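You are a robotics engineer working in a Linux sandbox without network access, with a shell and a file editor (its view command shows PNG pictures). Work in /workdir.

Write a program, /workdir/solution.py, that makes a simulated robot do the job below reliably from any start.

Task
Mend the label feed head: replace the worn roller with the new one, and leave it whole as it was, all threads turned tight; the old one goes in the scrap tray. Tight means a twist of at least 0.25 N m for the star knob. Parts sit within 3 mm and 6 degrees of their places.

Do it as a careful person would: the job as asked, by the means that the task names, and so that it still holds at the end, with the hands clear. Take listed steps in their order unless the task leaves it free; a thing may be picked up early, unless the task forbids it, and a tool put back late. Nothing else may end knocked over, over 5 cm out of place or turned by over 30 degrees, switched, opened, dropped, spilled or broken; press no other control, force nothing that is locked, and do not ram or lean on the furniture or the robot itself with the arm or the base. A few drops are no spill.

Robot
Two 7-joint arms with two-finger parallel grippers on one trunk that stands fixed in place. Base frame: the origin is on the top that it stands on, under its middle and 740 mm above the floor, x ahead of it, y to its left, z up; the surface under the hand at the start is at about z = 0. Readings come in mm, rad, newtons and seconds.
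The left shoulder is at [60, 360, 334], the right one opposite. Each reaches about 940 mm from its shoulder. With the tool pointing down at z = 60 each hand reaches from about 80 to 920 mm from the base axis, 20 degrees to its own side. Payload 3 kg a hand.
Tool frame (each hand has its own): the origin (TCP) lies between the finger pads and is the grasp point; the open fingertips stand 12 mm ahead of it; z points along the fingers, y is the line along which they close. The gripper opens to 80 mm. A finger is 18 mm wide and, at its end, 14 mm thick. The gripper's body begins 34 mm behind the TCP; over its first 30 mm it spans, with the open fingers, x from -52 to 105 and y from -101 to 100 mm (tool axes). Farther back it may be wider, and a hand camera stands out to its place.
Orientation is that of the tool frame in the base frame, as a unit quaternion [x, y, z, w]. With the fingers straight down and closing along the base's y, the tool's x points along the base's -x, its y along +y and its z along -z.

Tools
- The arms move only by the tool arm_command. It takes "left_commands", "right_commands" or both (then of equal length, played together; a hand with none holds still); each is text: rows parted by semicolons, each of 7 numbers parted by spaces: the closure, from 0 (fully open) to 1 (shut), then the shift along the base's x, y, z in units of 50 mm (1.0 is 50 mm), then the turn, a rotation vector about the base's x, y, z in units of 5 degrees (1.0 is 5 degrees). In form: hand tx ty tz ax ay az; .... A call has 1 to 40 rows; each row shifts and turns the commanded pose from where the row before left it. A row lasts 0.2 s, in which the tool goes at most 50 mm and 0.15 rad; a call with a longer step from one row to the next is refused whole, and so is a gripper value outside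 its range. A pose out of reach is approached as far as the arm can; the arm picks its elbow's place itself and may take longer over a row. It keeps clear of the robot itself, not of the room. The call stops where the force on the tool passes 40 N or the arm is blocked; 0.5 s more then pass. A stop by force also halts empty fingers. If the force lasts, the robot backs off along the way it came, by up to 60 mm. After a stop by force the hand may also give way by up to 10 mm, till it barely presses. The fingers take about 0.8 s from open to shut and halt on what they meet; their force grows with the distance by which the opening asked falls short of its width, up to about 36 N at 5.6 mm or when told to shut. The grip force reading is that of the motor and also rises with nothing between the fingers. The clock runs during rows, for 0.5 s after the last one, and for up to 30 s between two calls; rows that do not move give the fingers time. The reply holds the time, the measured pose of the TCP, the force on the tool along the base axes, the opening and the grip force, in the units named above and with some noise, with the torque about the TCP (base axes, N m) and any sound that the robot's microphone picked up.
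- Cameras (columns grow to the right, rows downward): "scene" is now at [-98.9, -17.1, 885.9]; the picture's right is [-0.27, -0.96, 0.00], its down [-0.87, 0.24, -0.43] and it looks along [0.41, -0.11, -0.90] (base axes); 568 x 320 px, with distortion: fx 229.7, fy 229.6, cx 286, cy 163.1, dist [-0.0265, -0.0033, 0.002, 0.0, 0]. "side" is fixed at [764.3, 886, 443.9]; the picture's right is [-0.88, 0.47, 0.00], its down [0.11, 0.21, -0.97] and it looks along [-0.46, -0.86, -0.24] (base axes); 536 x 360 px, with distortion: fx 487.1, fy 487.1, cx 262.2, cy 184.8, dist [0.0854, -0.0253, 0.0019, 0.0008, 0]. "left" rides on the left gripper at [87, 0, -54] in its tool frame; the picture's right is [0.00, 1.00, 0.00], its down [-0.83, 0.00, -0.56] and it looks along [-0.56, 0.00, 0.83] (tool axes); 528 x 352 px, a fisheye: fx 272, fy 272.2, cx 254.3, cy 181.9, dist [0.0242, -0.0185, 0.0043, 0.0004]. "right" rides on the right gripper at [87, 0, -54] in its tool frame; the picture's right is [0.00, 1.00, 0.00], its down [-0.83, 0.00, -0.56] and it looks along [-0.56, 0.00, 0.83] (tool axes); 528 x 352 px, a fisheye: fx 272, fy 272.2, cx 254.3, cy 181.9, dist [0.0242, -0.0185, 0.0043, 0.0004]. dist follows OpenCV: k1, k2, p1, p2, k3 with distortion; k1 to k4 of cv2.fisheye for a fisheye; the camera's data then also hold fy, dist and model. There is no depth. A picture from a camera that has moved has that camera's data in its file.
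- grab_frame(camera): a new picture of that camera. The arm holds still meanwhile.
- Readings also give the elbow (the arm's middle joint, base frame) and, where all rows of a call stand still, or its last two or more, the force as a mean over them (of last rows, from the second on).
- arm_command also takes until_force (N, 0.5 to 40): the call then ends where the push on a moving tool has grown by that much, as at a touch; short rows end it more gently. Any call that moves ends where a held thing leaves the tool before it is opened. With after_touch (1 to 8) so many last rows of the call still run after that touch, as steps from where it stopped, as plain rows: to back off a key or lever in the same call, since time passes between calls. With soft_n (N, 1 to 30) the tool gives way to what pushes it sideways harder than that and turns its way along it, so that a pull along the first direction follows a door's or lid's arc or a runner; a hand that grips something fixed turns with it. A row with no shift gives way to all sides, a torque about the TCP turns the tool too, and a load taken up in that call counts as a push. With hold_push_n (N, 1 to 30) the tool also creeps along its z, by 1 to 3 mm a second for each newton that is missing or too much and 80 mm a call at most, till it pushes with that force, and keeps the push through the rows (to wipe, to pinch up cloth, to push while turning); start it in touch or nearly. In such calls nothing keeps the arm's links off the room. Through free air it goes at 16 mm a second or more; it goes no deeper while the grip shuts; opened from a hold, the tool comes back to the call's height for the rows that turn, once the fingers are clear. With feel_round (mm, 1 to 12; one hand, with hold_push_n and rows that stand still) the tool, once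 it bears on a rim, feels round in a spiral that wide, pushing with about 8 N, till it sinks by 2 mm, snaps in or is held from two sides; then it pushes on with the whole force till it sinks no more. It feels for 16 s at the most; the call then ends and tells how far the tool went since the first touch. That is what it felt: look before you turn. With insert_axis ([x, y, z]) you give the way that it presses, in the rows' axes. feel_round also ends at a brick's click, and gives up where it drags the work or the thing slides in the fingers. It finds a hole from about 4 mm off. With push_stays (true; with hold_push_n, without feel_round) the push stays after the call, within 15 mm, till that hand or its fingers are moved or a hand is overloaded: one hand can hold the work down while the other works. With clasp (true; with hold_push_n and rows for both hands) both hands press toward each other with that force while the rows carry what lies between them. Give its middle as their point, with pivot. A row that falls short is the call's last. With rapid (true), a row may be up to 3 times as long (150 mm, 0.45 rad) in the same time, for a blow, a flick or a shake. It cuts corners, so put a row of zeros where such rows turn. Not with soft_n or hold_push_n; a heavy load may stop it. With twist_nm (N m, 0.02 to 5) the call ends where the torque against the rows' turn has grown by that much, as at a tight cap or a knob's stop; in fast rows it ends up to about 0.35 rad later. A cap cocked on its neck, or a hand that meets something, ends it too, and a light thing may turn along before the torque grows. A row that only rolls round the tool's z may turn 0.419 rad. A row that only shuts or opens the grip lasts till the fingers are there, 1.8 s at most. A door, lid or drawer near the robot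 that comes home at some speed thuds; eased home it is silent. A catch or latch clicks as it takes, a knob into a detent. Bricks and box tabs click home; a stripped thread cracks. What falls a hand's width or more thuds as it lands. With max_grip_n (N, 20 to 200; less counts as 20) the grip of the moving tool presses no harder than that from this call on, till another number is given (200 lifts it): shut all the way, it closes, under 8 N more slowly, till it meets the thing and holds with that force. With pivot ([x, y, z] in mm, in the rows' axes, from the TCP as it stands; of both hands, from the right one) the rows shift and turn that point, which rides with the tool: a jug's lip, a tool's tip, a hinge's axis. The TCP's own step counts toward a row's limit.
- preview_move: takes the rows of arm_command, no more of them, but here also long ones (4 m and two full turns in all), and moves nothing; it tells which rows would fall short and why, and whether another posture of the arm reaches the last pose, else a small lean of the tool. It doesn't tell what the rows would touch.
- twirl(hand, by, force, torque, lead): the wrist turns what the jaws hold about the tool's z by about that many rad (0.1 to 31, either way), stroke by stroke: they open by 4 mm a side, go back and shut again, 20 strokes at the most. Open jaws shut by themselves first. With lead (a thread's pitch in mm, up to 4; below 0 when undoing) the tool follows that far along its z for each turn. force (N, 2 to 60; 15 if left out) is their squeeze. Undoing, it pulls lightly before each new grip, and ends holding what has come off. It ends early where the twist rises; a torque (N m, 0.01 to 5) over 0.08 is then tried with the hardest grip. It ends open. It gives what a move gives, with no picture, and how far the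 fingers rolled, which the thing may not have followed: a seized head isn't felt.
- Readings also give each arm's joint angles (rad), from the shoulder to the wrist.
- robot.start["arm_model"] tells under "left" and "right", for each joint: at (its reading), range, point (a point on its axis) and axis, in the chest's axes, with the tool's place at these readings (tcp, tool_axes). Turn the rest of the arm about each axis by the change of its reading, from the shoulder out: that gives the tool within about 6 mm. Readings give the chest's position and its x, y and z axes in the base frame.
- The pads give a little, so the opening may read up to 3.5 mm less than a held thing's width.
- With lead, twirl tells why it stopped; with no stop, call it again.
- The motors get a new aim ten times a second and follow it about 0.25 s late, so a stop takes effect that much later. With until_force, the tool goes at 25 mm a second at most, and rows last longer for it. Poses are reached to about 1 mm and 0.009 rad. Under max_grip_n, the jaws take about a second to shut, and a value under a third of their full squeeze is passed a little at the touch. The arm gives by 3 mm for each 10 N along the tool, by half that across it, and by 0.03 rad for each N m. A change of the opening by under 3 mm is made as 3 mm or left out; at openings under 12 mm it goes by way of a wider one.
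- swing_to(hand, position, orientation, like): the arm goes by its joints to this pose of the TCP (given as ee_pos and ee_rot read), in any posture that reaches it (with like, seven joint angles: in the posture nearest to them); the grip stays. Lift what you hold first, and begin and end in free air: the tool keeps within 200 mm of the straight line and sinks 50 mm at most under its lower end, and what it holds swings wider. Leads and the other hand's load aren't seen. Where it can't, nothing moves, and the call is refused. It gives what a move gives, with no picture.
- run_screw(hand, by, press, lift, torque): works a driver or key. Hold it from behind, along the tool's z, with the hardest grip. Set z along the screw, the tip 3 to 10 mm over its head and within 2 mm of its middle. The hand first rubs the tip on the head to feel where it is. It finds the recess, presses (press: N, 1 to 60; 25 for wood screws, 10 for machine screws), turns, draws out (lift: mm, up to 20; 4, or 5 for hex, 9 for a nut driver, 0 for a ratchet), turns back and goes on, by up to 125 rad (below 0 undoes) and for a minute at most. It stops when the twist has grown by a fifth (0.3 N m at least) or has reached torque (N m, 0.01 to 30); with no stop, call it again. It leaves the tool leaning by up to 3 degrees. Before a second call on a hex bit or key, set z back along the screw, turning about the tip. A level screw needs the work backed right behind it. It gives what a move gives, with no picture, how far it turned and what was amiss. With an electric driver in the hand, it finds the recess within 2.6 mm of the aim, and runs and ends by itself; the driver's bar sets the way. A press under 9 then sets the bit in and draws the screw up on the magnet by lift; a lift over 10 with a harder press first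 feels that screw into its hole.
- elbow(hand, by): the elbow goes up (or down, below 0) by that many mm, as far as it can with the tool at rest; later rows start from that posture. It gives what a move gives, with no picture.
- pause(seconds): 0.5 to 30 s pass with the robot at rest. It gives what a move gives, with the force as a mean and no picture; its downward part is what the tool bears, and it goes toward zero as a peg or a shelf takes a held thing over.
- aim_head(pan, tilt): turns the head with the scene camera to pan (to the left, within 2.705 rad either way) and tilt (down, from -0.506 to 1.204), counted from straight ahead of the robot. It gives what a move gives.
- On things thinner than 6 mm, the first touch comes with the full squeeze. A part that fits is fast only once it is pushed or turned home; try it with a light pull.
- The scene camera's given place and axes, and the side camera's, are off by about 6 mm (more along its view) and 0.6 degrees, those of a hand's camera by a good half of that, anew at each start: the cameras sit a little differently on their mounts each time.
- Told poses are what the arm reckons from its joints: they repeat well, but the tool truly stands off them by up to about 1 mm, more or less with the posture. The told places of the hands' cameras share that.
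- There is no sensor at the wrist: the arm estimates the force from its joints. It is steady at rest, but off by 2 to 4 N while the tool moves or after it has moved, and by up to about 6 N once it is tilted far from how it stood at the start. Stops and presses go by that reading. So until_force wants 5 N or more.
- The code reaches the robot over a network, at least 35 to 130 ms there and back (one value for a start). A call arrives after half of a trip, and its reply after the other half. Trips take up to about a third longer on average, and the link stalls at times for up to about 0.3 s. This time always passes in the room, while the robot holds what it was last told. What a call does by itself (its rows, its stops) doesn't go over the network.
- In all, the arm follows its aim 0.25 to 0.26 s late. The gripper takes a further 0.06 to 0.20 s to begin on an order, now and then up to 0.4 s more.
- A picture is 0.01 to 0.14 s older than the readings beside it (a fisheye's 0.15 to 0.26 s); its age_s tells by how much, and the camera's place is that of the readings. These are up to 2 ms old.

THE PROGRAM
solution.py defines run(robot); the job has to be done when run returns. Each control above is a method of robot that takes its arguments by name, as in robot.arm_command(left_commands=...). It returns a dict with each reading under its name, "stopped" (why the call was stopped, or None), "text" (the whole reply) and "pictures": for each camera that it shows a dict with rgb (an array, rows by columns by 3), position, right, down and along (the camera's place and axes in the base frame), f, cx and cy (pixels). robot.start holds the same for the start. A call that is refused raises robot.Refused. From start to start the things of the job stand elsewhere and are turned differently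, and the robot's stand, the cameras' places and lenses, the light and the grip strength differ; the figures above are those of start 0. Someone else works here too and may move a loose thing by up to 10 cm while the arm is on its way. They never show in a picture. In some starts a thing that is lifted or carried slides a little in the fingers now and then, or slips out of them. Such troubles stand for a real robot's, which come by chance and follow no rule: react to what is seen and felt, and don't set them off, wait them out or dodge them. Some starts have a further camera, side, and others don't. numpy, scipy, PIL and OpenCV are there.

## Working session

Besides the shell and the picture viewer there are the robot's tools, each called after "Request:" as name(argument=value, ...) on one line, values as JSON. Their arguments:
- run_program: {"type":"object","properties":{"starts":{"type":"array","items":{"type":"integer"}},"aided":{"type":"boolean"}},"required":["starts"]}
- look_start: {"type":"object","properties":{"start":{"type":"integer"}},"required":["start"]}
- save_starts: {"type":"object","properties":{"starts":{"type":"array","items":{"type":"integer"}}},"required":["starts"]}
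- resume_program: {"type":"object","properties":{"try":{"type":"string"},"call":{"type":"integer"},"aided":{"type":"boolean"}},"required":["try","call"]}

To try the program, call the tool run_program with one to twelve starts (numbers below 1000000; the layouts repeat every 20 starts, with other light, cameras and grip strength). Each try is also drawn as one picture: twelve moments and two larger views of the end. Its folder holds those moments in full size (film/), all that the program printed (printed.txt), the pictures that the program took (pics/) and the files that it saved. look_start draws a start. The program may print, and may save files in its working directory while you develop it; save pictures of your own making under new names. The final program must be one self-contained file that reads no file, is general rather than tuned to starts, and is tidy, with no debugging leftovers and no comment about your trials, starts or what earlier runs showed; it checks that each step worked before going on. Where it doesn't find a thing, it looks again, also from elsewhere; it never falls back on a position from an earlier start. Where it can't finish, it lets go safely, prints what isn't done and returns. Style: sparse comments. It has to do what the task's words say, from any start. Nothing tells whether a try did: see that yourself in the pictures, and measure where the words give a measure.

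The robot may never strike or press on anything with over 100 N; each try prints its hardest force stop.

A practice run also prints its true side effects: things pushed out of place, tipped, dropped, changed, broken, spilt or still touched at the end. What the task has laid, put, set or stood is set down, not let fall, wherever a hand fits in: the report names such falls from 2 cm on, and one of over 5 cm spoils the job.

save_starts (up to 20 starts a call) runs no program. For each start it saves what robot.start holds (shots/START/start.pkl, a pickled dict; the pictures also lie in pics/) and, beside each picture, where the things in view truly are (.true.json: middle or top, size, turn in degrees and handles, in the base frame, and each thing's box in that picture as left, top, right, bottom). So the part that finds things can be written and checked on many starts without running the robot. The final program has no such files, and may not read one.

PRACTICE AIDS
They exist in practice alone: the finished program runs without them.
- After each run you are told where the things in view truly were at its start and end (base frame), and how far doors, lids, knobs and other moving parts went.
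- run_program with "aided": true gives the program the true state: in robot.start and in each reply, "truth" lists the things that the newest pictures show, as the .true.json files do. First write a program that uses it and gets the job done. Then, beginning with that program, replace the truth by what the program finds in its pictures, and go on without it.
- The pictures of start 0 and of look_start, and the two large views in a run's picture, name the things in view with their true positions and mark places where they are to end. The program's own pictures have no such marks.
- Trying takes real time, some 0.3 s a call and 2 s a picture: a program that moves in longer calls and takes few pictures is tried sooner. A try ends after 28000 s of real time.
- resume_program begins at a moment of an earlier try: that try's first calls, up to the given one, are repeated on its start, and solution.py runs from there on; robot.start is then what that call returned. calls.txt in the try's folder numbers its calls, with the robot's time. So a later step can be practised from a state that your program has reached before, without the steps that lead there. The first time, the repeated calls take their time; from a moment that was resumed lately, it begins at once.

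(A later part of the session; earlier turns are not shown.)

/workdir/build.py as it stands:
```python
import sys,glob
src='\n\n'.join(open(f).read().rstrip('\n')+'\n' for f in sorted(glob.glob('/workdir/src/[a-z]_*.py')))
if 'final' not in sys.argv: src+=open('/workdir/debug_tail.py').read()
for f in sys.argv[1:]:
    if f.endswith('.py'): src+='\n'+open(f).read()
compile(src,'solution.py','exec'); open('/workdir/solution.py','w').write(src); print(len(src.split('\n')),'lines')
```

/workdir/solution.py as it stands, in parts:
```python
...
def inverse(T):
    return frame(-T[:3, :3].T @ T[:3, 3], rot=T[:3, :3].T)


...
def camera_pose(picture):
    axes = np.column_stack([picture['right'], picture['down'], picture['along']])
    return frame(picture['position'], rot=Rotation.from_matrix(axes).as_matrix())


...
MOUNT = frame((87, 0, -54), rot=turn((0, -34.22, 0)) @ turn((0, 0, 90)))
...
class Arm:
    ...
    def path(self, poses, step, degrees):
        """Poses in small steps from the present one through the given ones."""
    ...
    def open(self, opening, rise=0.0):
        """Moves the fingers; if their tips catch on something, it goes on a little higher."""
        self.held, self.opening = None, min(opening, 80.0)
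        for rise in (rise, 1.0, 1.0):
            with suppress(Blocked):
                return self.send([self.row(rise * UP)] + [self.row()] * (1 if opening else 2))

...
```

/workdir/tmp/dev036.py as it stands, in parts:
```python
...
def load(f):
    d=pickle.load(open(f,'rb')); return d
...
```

Request:
run_program(starts=[1107,1138,1140,1163,1185,1208,1230,1252,1274,1296,1317,1339])

```text
start 1107: the program ran to its end; ended at 846 s after 494 calls; force stops 0; side effects: none; picture: runs/041_start1107/film.png
truly, at the start (base frame, mm): drive roller middle [305.0, 70.0, 63.0], turned -90.0 degrees; new roller middle [213.0, 274.0, 28.0], turned 16.0 degrees; brass collar middle [305.0, 33.0, 91.0], turned -90.0 degrees; blue bridge middle [305.0, 50.0, 102.0], turned -90.0 degrees; star knob middle [305.0, 128.0, 117.0], turned -90.0 degrees; star knob middle [305.0, -28.0, 117.0], turned -90.0 degrees; worn roller middle [305.0, 33.0, 57.0], turned -90.0 degrees; scrap tray top [350.0, -220.0, 4.0], turned -90.0 degrees; leaflet middle [552.0, -77.0, 133.0], turned -92.0 degrees; parts rest middle [420.0, 320.0, 8.0], turned -90.0 degrees
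truly, at the end (base frame, mm): drive roller middle [305.0, 70.0, 63.0], turned -90.0 degrees; new roller middle [305.0, 34.0, 57.0], turned -4.0 degrees; brass collar middle [305.0, 33.0, 91.0], turned -80.0 degrees; blue bridge middle [305.0, 50.0, 102.0], turned -90.0 degrees; star knob middle [305.0, 128.0, 117.0], turned -61.0 degrees; star knob middle [305.0, -28.0, 117.0], turned 111.0 degrees; worn roller middle [349.0, -239.0, 32.0], turned 149.0 degrees; scrap tray top [350.0, -220.0, 4.0], turned -90.0 degrees
The feed head is mended.

start 1138: the program ran to its end; ended at 830 s after 461 calls; force stops 0; side effects: none; picture: runs/041_start1138/film.png
truly, at the start (base frame, mm): drive roller middle [255.0, 120.0, 63.0], turned -90.0 degrees; new roller middle [56.0, 233.0, 28.0], turned -44.0 degrees; blue bridge middle [255.0, 100.0, 102.0], turned -90.0 degrees; star knob middle [255.0, 178.0, 117.0], turned -90.0 degrees; star knob middle [255.0, 22.0, 117.0], turned -90.0 degrees; worn roller middle [255.0, 83.0, 57.0], turned -90.0 degrees; scrap tray top [300.0, -170.0, 4.0], turned -90.0 degrees; leaflet middle [593.0, 89.0, 133.0], turned -89.0 degrees; parts rest middle [370.0, 370.0, 8.0], turned -90.0 degrees; scrap tray middle [300.0, -170.0, 19.0], turned -90.0 degrees
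truly, at the end (base frame, mm): drive roller middle [255.0, 120.0, 63.0], turned -90.0 degrees; new roller middle [255.0, 83.0, 57.0], turned -24.0 degrees; blue bridge middle [255.0, 100.0, 102.0], turned -90.0 degrees; star knob middle [255.0, 178.0, 117.0], turned 114.0 degrees; star knob middle [255.0, 22.0, 117.0], turned 113.0 degrees; worn roller middle [322.0, -169.0, 32.0], turned -140.0 degrees; scrap tray top [300.0, -170.0, 4.0], turned -90.0 degrees
Trying again: the collar slipped out of the fingers.
Trying again: the right arm was held up: stopped in row 5 (right hand): the arm was blocked (arm near the robot's body); the commanded pose is now the measured one.
The feed head is mended.

start 1140: the program ran to its end; ended at 781 s after 414 calls; force stops 0; side effects: none; picture: runs/041_start1140/film.png
truly, at the start (base frame, mm): drive roller middle [255.0, -80.0, 63.0], turned -90.0 degrees; new roller middle [256.0, 91.0, 28.0], turned 152.0 degrees; blue bridge middle [255.0, -100.0, 102.0], turned -90.0 degrees; star knob middle [255.0, -22.0, 117.0], turned -90.0 degrees; star knob middle [255.0, -178.0, 117.0], turned -90.0 degrees; worn roller middle [255.0, -117.0, 57.0], turned -90.0 degrees; scrap tray top [300.0, -370.0, 4.0], turned -90.0 degrees; leaflet middle [558.0, -56.0, 133.0], turned -99.0 degrees; scrap tray middle [300.0, -370.0, 19.0], turned -90.0 degrees
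truly, at the end (base frame, mm): drive roller middle [255.0, -80.0, 63.0], turned -90.0 degrees; new roller middle [255.0, -116.0, 57.0], turned 142.0 degrees; blue bridge middle [255.0, -100.0, 102.0], turned -90.0 degrees; star knob middle [255.0, -22.0, 117.0], turned 109.0 degrees; star knob middle [255.0, -178.0, 117.0], turned 118.0 degrees; worn roller middle [299.0, -333.0, 32.0], turned -100.0 degrees; scrap tray top [300.0, -370.0, 4.0], turned -90.0 degrees
The feed head is mended.

start 1163: the program ran to its end; ended at 1110 s after 575 calls; force stops 0; side effects: none; picture: runs/041_start1163/film.png
truly, at the start (base frame, mm): drive roller middle [255.0, -130.0, 63.0], turned -90.0 degrees; new roller middle [217.0, 48.0, 28.0], turned -165.0 degrees; brass collar middle [255.0, -167.0, 91.0], turned -90.0 degrees; blue bridge middle [255.0, -150.0, 102.0], turned -90.0 degrees; star knob middle [255.0, -72.0, 117.0], turned -90.0 degrees; star knob middle [255.0, -228.0, 117.0], turned -90.0 degrees; worn roller middle [255.0, -167.0, 57.0], turned -90.0 degrees; scrap tray top [300.0, -420.0, 4.0], turned -90.0 degrees; leaflet middle [582.0, -150.0, 133.0], turned -98.0 degrees; parts rest middle [370.0, 120.0, 8.0], turned -90.0 degrees; scrap tray middle [300.0, -420.0, 19.0], turned -90.0 degrees
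truly, at the end (base frame, mm): drive roller middle [255.0, -130.0, 63.0], turned -90.0 degrees; new roller middle [255.0, -167.0, 57.0], turned -165.0 degrees; brass collar middle [255.0, -166.0, 91.0], turned 41.0 degrees; blue bridge middle [255.0, -150.0, 102.0], turned -90.0 degrees; star knob middle [255.0, -72.0, 117.0], turned 114.0 degrees; star knob middle [255.0, -228.0, 117.0], turned 110.0 degrees; worn roller middle [323.0, -442.0, 32.0], turned 117.0 degrees; scrap tray top [300.0, -420.0, 4.0], turned -90.0 degrees
Trying again: the worn roller slipped out of the fingers.
Trying again: the worn roller is not where it was.
Trying again: the worn roller slipped out of the fingers.
Trying again: the worn roller is not where it was.
Trying again: the collar slipped out of the fingers.
The feed head is mended.

start 1185: the program ran to its end; ended at 858 s after 444 calls; force stops 0; side effects: none; picture: runs/041_start1185/film.png
truly, at the start (base frame, mm): drive roller middle [305.0, -180.0, 63.0], turned -90.0 degrees; new roller middle [177.0, 28.0, 28.0], turned -85.0 degrees; brass collar middle [305.0, -217.0, 91.0], turned -90.0 degrees; blue bridge middle [305.0, -200.0, 102.0], turned -90.0 degrees; star knob middle [305.0, -122.0, 117.0], turned -90.0 degrees; star knob middle [305.0, -278.0, 117.0], turned -90.0 degrees; worn roller middle [305.0, -217.0, 57.0], turned -90.0 degrees; scrap tray top [350.0, -470.0, 4.0], turned -90.0 degrees; leaflet middle [641.0, -165.0, 133.0], turned -91.0 degrees; scrap tray middle [350.0, -470.0, 19.0], turned -90.0 degrees; parts rest middle [420.0, 70.0, 8.0], turned -90.0 degrees
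truly, at the end (base frame, mm): drive roller middle [305.0, -180.0, 63.0], turned -90.0 degrees; new roller middle [305.0, -216.0, 57.0], turned -65.0 degrees; brass collar middle [305.0, -217.0, 91.0], turned -88.0 degrees; blue bridge middle [305.0, -200.0, 102.0], turned -90.0 degrees; star knob middle [305.0, -122.0, 117.0], turned 118.0 degrees; star knob middle [305.0, -278.0, 117.0], turned 111.0 degrees; worn roller middle [345.0, -489.0, 32.0], turned 30.0 degrees; scrap tray top [350.0, -470.0, 4.0], turned -90.0 degrees
The feed head is mended.

start 1208: the program ran to its end; ended at 785 s after 420 calls; force stops 0; side effects: none; picture: runs/041_start1208/film.png
truly, at the start (base frame, mm): drive roller middle [255.0, 120.0, 63.0], turned -90.0 degrees; new roller middle [112.0, 153.0, 28.0], turned 16.0 degrees; brass collar middle [255.0, 83.0, 91.0], turned -90.0 degrees; blue bridge middle [255.0, 100.0, 102.0], turned -90.0 degrees; star knob middle [255.0, 178.0, 117.0], turned -90.0 degrees; star knob middle [255.0, 22.0, 117.0], turned -90.0 degrees; worn roller middle [255.0, 83.0, 57.0], turned -90.0 degrees; scrap tray top [300.0, -170.0, 4.0], turned -90.0 degrees; leaflet middle [551.0, 101.0, 133.0], turned -97.0 degrees; parts rest middle [370.0, 370.0, 8.0], turned -90.0 degrees; scrap tray middle [300.0, -170.0, 19.0], turned -90.0 degrees
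truly, at the end (base frame, mm): drive roller middle [255.0, 120.0, 63.0], turned -90.0 degrees; new roller middle [255.0, 83.0, 57.0], turned 105.0 degrees; brass collar middle [255.0, 83.0, 91.0], turned -93.0 degrees; blue bridge middle [255.0, 100.0, 102.0], turned -90.0 degrees; star knob middle [255.0, 178.0, 117.0], turned 118.0 degrees; star knob middle [255.0, 22.0, 117.0], turned 115.0 degrees; worn roller middle [322.0, -166.0, 32.0], turned -140.0 degrees; scrap tray top [300.0, -170.0, 4.0], turned -90.0 degrees
The feed head is mended.

start 1230: the program ran to its end; ended at 752 s after 392 calls; force stops 0; side effects: none; picture: runs/041_start1230/film.png
truly, at the start (base frame, mm): drive roller middle [255.0, 120.0, 63.0], turned -90.0 degrees; new roller middle [112.0, 202.0, 28.0], turned 79.0 degrees; brass collar middle [255.0, 83.0, 91.0], turned -90.0 degrees; blue bridge middle [255.0, 100.0, 102.0], turned -90.0 degrees; star knob middle [255.0, 178.0, 117.0], turned -90.0 degrees; star knob middle [255.0, 22.0, 117.0], turned -90.0 degrees; worn roller middle [255.0, 83.0, 57.0], turned -90.0 degrees; scrap tray top [300.0, -170.0, 4.0], turned -90.0 degrees; leaflet middle [553.0, 219.0, 133.0], turned -85.0 degrees; parts rest middle [370.0, 370.0, 8.0], turned -90.0 degrees
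truly, at the end (base frame, mm): drive roller middle [255.0, 120.0, 63.0], turned -90.0 degrees; new roller middle [255.0, 83.0, 57.0], turned 79.0 degrees; brass collar middle [255.0, 83.0, 91.0], turned 131.0 degrees; blue bridge middle [255.0, 100.0, 102.0], turned -90.0 degrees; star knob middle [255.0, 178.0, 117.0], turned 108.0 degrees; star knob middle [255.0, 22.0, 117.0], turned 118.0 degrees; worn roller middle [322.0, -171.0, 32.0], turned -140.0 degrees; scrap tray top [300.0, -170.0, 4.0], turned -90.0 degrees
The feed head is mended.

start 1252: the program ran to its end; ended at 787 s after 405 calls; force stops 0; side effects: none; picture: runs/041_start1252/film.png
truly, at the start (base frame, mm): drive roller middle [305.0, 70.0, 63.0], turned -90.0 degrees; new roller middle [157.0, 209.0, 28.0], turned 47.0 degrees; brass collar middle [305.0, 33.0, 91.0], turned -90.0 degrees; blue bridge middle [305.0, 50.0, 102.0], turned -90.0 degrees; star knob middle [305.0, 128.0, 117.0], turned -90.0 degrees; star knob middle [305.0, -28.0, 117.0], turned -90.0 degrees; worn roller middle [305.0, 33.0, 57.0], turned -90.0 degrees; scrap tray top [350.0, -220.0, 4.0], turned -90.0 degrees; leaflet middle [631.0, -18.0, 133.0], turned -91.0 degrees; parts rest middle [420.0, 320.0, 8.0], turned -90.0 degrees; scrap tray middle [350.0, -220.0, 19.0], turned -90.0 degrees
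truly, at the end (base frame, mm): drive roller middle [305.0, 70.0, 63.0], turned -90.0 degrees; new roller middle [305.0, 33.0, 57.0], turned 57.0 degrees; blue bridge middle [305.0, 50.0, 102.0], turned -90.0 degrees; star knob middle [305.0, 128.0, 117.0], turned 116.0 degrees; star knob middle [305.0, -28.0, 117.0], turned 114.0 degrees; worn roller middle [349.0, -220.0, 32.0], turned -150.0 degrees; scrap tray top [350.0, -220.0, 4.0], turned -90.0 degrees
Trying again: the first star knob is not tight yet.
The feed head is mended.

start 1274: the program ran to its end; ended at 807 s after 436 calls; force stops 0; side effects: none; picture: runs/041_start1274/film.png
truly, at the start (base frame, mm): drive roller middle [255.0, 120.0, 63.0], turned -90.0 degrees; new roller middle [164.0, 81.0, 28.0], turned 147.0 degrees; brass collar middle [255.0, 83.0, 91.0], turned -90.0 degrees; blue bridge middle [255.0, 100.0, 102.0], turned -90.0 degrees; star knob middle [255.0, 178.0, 117.0], turned -90.0 degrees; star knob middle [255.0, 22.0, 117.0], turned -90.0 degrees; worn roller middle [255.0, 83.0, 57.0], turned -90.0 degrees; scrap tray top [300.0, -170.0, 4.0], turned -90.0 degrees; leaflet middle [561.0, 127.0, 133.0], turned -81.0 degrees; parts rest middle [370.0, 370.0, 8.0], turned -90.0 degrees; scrap tray middle [300.0, -170.0, 19.0], turned -90.0 degrees
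truly, at the end (base frame, mm): drive roller middle [255.0, 120.0, 63.0], turned -90.0 degrees; new roller middle [255.0, 83.0, 57.0], turned -103.0 degrees; brass collar middle [255.0, 84.0, 91.0], turned -92.0 degrees; blue bridge middle [255.0, 100.0, 102.0], turned -90.0 degrees; star knob middle [255.0, 178.0, 117.0], turned 173.0 degrees; star knob middle [255.0, 22.0, 117.0], turned 119.0 degrees; worn roller middle [322.0, -165.0, 32.0], turned -145.0 degrees; scrap tray top [300.0, -170.0, 4.0], turned -90.0 degrees
Trying again: the worn roller slipped out of the fingers.
Trying again: the first star knob is not where it was.
The feed head is mended.

start 1296: the program ran to its end; ended at 858 s after 440 calls; force stops 0; side effects: none; picture: runs/041_start1296/film.png
truly, at the start (base frame, mm): drive roller middle [305.0, -130.0, 63.0], turned -90.0 degrees; new roller middle [173.0, 24.0, 28.0], turned -84.0 degrees; brass collar middle [305.0, -167.0, 91.0], turned -90.0 degrees; blue bridge middle [305.0, -150.0, 102.0], turned -90.0 degrees; star knob middle [305.0, -72.0, 117.0], turned -90.0 degrees; star knob middle [305.0, -228.0, 117.0], turned -90.0 degrees; worn roller middle [305.0, -167.0, 57.0], turned -90.0 degrees; scrap tray top [350.0, -420.0, 4.0], turned -90.0 degrees; leaflet middle [620.0, -81.0, 133.0], turned -80.0 degrees; scrap tray middle [350.0, -420.0, 19.0], turned -90.0 degrees; parts rest middle [420.0, 120.0, 8.0], turned -90.0 degrees
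truly, at the end (base frame, mm): drive roller middle [305.0, -130.0, 63.0], turned -90.0 degrees; new roller middle [305.0, -167.0, 57.0], turned -14.0 degrees; brass collar middle [305.0, -166.0, 91.0], turned -87.0 degrees; blue bridge middle [305.0, -150.0, 102.0], turned -90.0 degrees; star knob middle [305.0, -72.0, 117.0], turned 114.0 degrees; star knob middle [305.0, -228.0, 117.0], turned 110.0 degrees; worn roller middle [347.0, -439.0, 32.0], turned 41.0 degrees; scrap tray top [350.0, -420.0, 4.0], turned -90.0 degrees
The feed head is mended.

start 1317: the program ran to its end; ended at 772 s after 405 calls; force stops 1, the hardest at 40 N; side effects: none; picture: runs/041_start1317/film.png
truly, at the start (base frame, mm): drive roller middle [255.0, 120.0, 63.0], turned -90.0 degrees; new roller middle [164.0, 186.0, 28.0], turned -100.0 degrees; blue bridge middle [255.0, 100.0, 102.0], turned -90.0 degrees; star knob middle [255.0, 178.0, 117.0], turned -90.0 degrees; star knob middle [255.0, 22.0, 117.0], turned -90.0 degrees; worn roller middle [255.0, 83.0, 57.0], turned -90.0 degrees; scrap tray top [300.0, -170.0, 4.0], turned -90.0 degrees; leaflet middle [606.0, 112.0, 133.0], turned -90.0 degrees; parts rest middle [370.0, 370.0, 8.0], turned -90.0 degrees
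truly, at the end (base frame, mm): drive roller middle [255.0, 120.0, 63.0], turned -90.0 degrees; new roller middle [255.0, 83.0, 57.0], turned 21.0 degrees; blue bridge middle [255.0, 100.0, 102.0], turned -90.0 degrees; star knob middle [255.0, 178.0, 117.0], turned 117.0 degrees; star knob middle [255.0, 22.0, 117.0], turned 118.0 degrees; worn roller middle [321.0, -168.0, 32.0], turned -139.0 degrees; scrap tray top [300.0, -170.0, 4.0], turned -90.0 degrees
The feed head is mended.

start 1339: the program ran to its end; ended at 770 s after 398 calls; force stops 0; side effects: none; picture: runs/041_start1339/film.png
truly, at the start (base frame, mm): drive roller middle [255.0, 120.0, 63.0], turned -90.0 degrees; new roller middle [342.0, 176.0, 28.0], turned -137.0 degrees; blue bridge middle [255.0, 100.0, 102.0], turned -90.0 degrees; star knob middle [255.0, 178.0, 117.0], turned -90.0 degrees; star knob middle [255.0, 22.0, 117.0], turned -90.0 degrees; worn roller middle [255.0, 83.0, 57.0], turned -90.0 degrees; scrap tray top [300.0, -170.0, 4.0], turned -90.0 degrees; leaflet middle [580.0, 14.0, 133.0], turned -99.0 degrees; parts rest middle [370.0, 370.0, 8.0], turned -90.0 degrees; scrap tray middle [300.0, -170.0, 19.0], turned -90.0 degrees
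truly, at the end (base frame, mm): drive roller middle [255.0, 120.0, 63.0], turned -90.0 degrees; new roller middle [255.0, 83.0, 57.0], turned 174.0 degrees; blue bridge middle [255.0, 100.0, 102.0], turned -90.0 degrees; star knob middle [255.0, 178.0, 117.0], turned 110.0 degrees; star knob middle [255.0, 22.0, 117.0], turned 111.0 degrees; worn roller middle [322.0, -167.0, 32.0], turned -139.0 degrees; scrap tray top [300.0, -170.0, 4.0], turned -90.0 degrees
The feed head is mended.
```

```bash
cd /workdir && cmp solution.py tmp/solution_041.py && echo "final in place"; python - <<'EOF'
import cv2,numpy as np,glob
rows=[]
for s in (1138,1140,1252,1317,1339):
    fs=sorted(glob.glob(f'runs/041_start{s}/pics/*.png'),key=lambda f:int(f.split('/')[-1].split('_')[0]))
    blue=[]
    for f in fs:
        im=cv2.imread(f)
        if im.shape[0]!=352: continue
        p=im[255:290,225:285].reshape(-1,3).astype(float).mean(0)
        if p[0]>1.35*p[2]: blue.append(f)
    row=[cv2.imread(f) for f in (blue[-1],fs[-1])]
    cv2.putText(row[0],str(s),(5,24),0,0.8,(0,255,0),2)
    rows.append(np.vstack([cv2.resize(r,(360,240)) for r in row]))
cv2.imwrite('tmp/m41.png',np.hstack(rows))
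EOF
```

```text
final in place
```

View /workdir/runs/041_start1138/film.png

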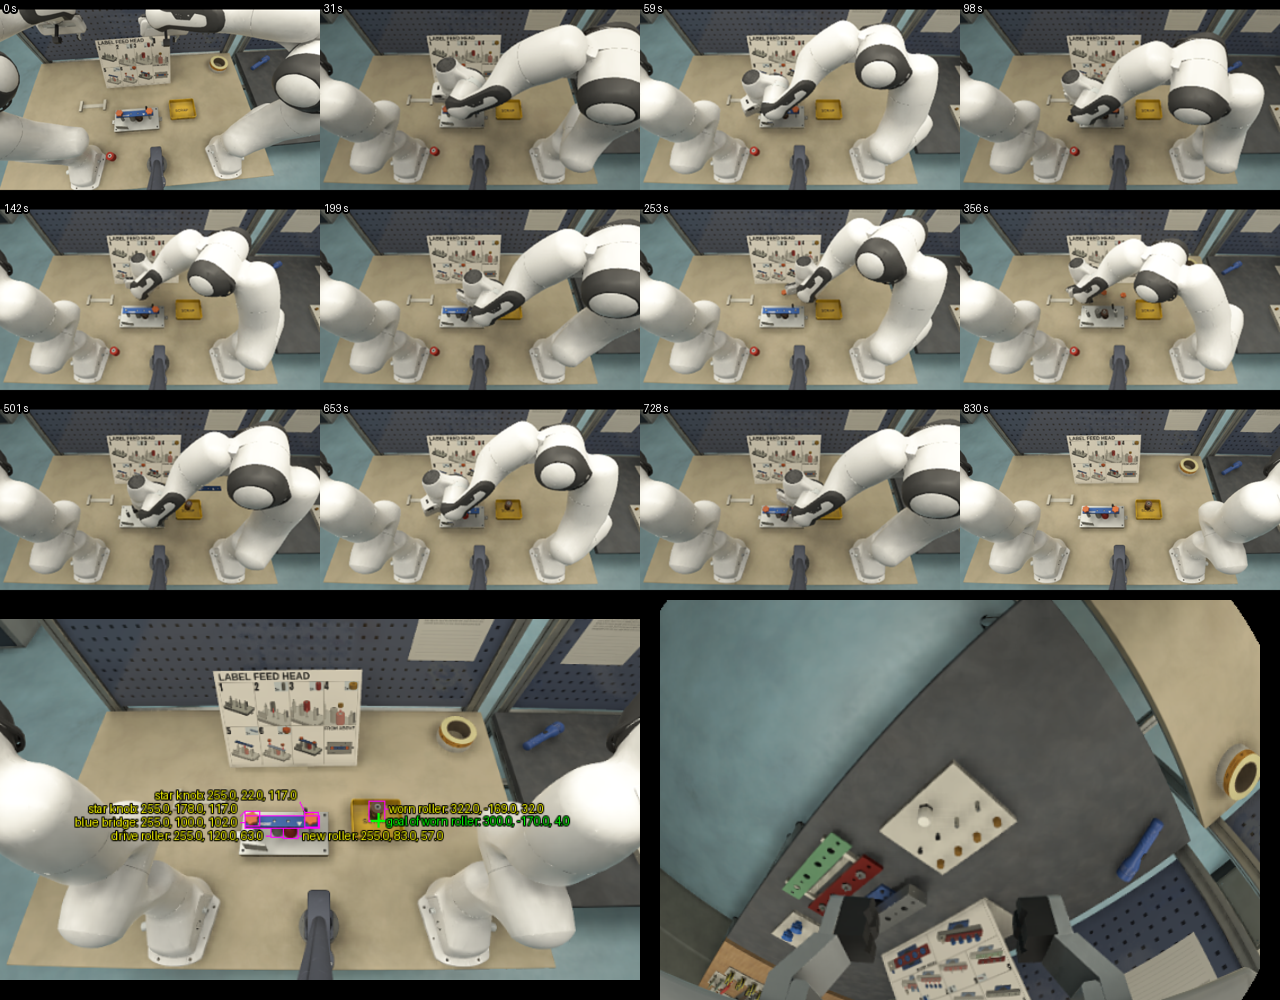

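View /workdir/tmp/m41.png

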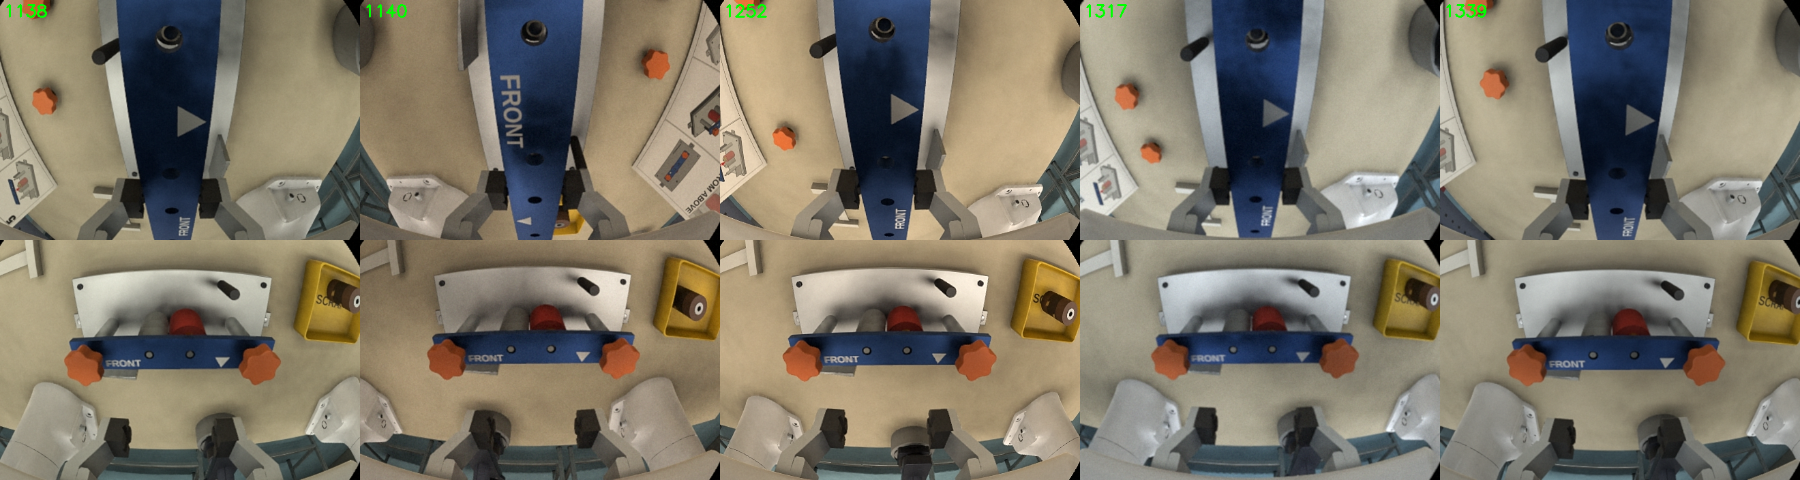

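```bash
cd /workdir && python - <<'EOF'
import cv2,numpy as np,glob,json,sys
sys.path.insert(0,'.')
from solution import camera_pose,inverse,MOUNT
ims=[]
for s,shaft in ((1138,(255,83)),(1140,(255,-117)),(1252,(305,33)),(1317,(255,83)),(1339,(255,83))):
    fs=sorted(glob.glob(f'runs/041_start{s}/pics/*.png'),key=lambda f:int(f.split('/')[-1].split('_')[0])); got=None
    for f in fs:
        if 'scene' in f or 'side' in f: continue
        T=camera_pose(json.load(open(f[:-3]+'json')))@inverse(MOUNT)
        if np.hypot(*(T[:2,3]-shaft))<5 and T[2,3]<140: got=f
    im=cv2.imread(got)[130:352,130:380].copy(); cv2.putText(im,str(s),(5,24),0,0.8,(0,255,0),2); ims.append(im)
cv2.imwrite('tmp/m41b.png',np.hstack(ims))
EOF
python build.py tmp/resume.py
```

```text
1778 lines
```

View /workdir/tmp/m41b.png

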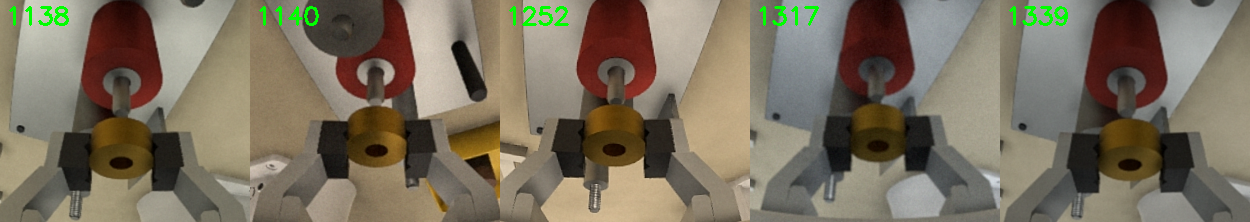

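Request:
resume_program(try="036_start807", call=474, aided=true)

```text
start 807: the program ran to its end; ended at 1398 s after 314 calls; force stops 0; side effects: none; picture: runs/042_start807/film.png
truly, at the start (base frame, mm): drive roller middle [305.0, 70.0, 63.0], turned -90.0 degrees; new roller middle [213.0, 274.0, 28.0], turned 16.0 degrees; blue bridge middle [305.0, 50.0, 102.0], turned -90.0 degrees; star knob middle [305.0, 128.0, 117.0], turned -90.0 degrees; star knob middle [305.0, -28.0, 117.0], turned -90.0 degrees; worn roller middle [305.0, 33.0, 57.0], turned -90.0 degrees; scrap tray top [350.0, -220.0, 4.0], turned -90.0 degrees; leaflet middle [552.0, -77.0, 133.0], turned -92.0 degrees; parts rest middle [420.0, 320.0, 8.0], turned -90.0 degrees
truly, at the end (base frame, mm): drive roller middle [305.0, 71.0, 63.0], turned -90.0 degrees; new roller middle [305.0, 33.0, 57.0], turned -90.0 degrees; blue bridge middle [305.0, 50.0, 102.0], turned -90.0 degrees; star knob middle [305.0, 128.0, 117.0], turned 58.0 degrees; star knob middle [305.0, -28.0, 117.0], turned 117.0 degrees; worn roller middle [351.0, -240.0, 32.0], turned -69.0 degrees; scrap tray top [350.0, -220.0, 4.0], turned -90.0 degrees
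The feed head is mended.
robot time 1397.6 real 1032 pictures 40
```

```bash
cd /workdir && cp tmp/solution_041.py solution.py && cmp solution.py runs/041_start1107/solution.py && echo "final in place"; grep "locate\|!!\|stance" runs/042_start807/log.txt | cut -c1-170 | head -24
```

```text
final in place
    locate new roller v006 near [318.4 256.6  14.7] -> [308.  283.   19.1] y-156.0 l90.0 | true [319.0, 258.0, 19.0] y-156.0 l90 err [ 0.4 -0.6  0.1] q (0.24, 0.98, 22)
    stance right v009 [ -0. -28.  20.] y-0.0 l89.9
    locate new roller v014 near [ 439.5 -380.9   16.5] -> [ 459.8 -400.9   18.3] y44.0 l89.4 | true [440.0, -380.0, 19.0] y-135.0 l90 err [ 0.1 -1.  -0.4] q (0.85, 0.85, 
    stance right v017 [-0.3 -0.2  4.3] y0.0 l0.8
!! The feed head is mended.
!! robot time 1397.6 real 1032 pictures 40
```

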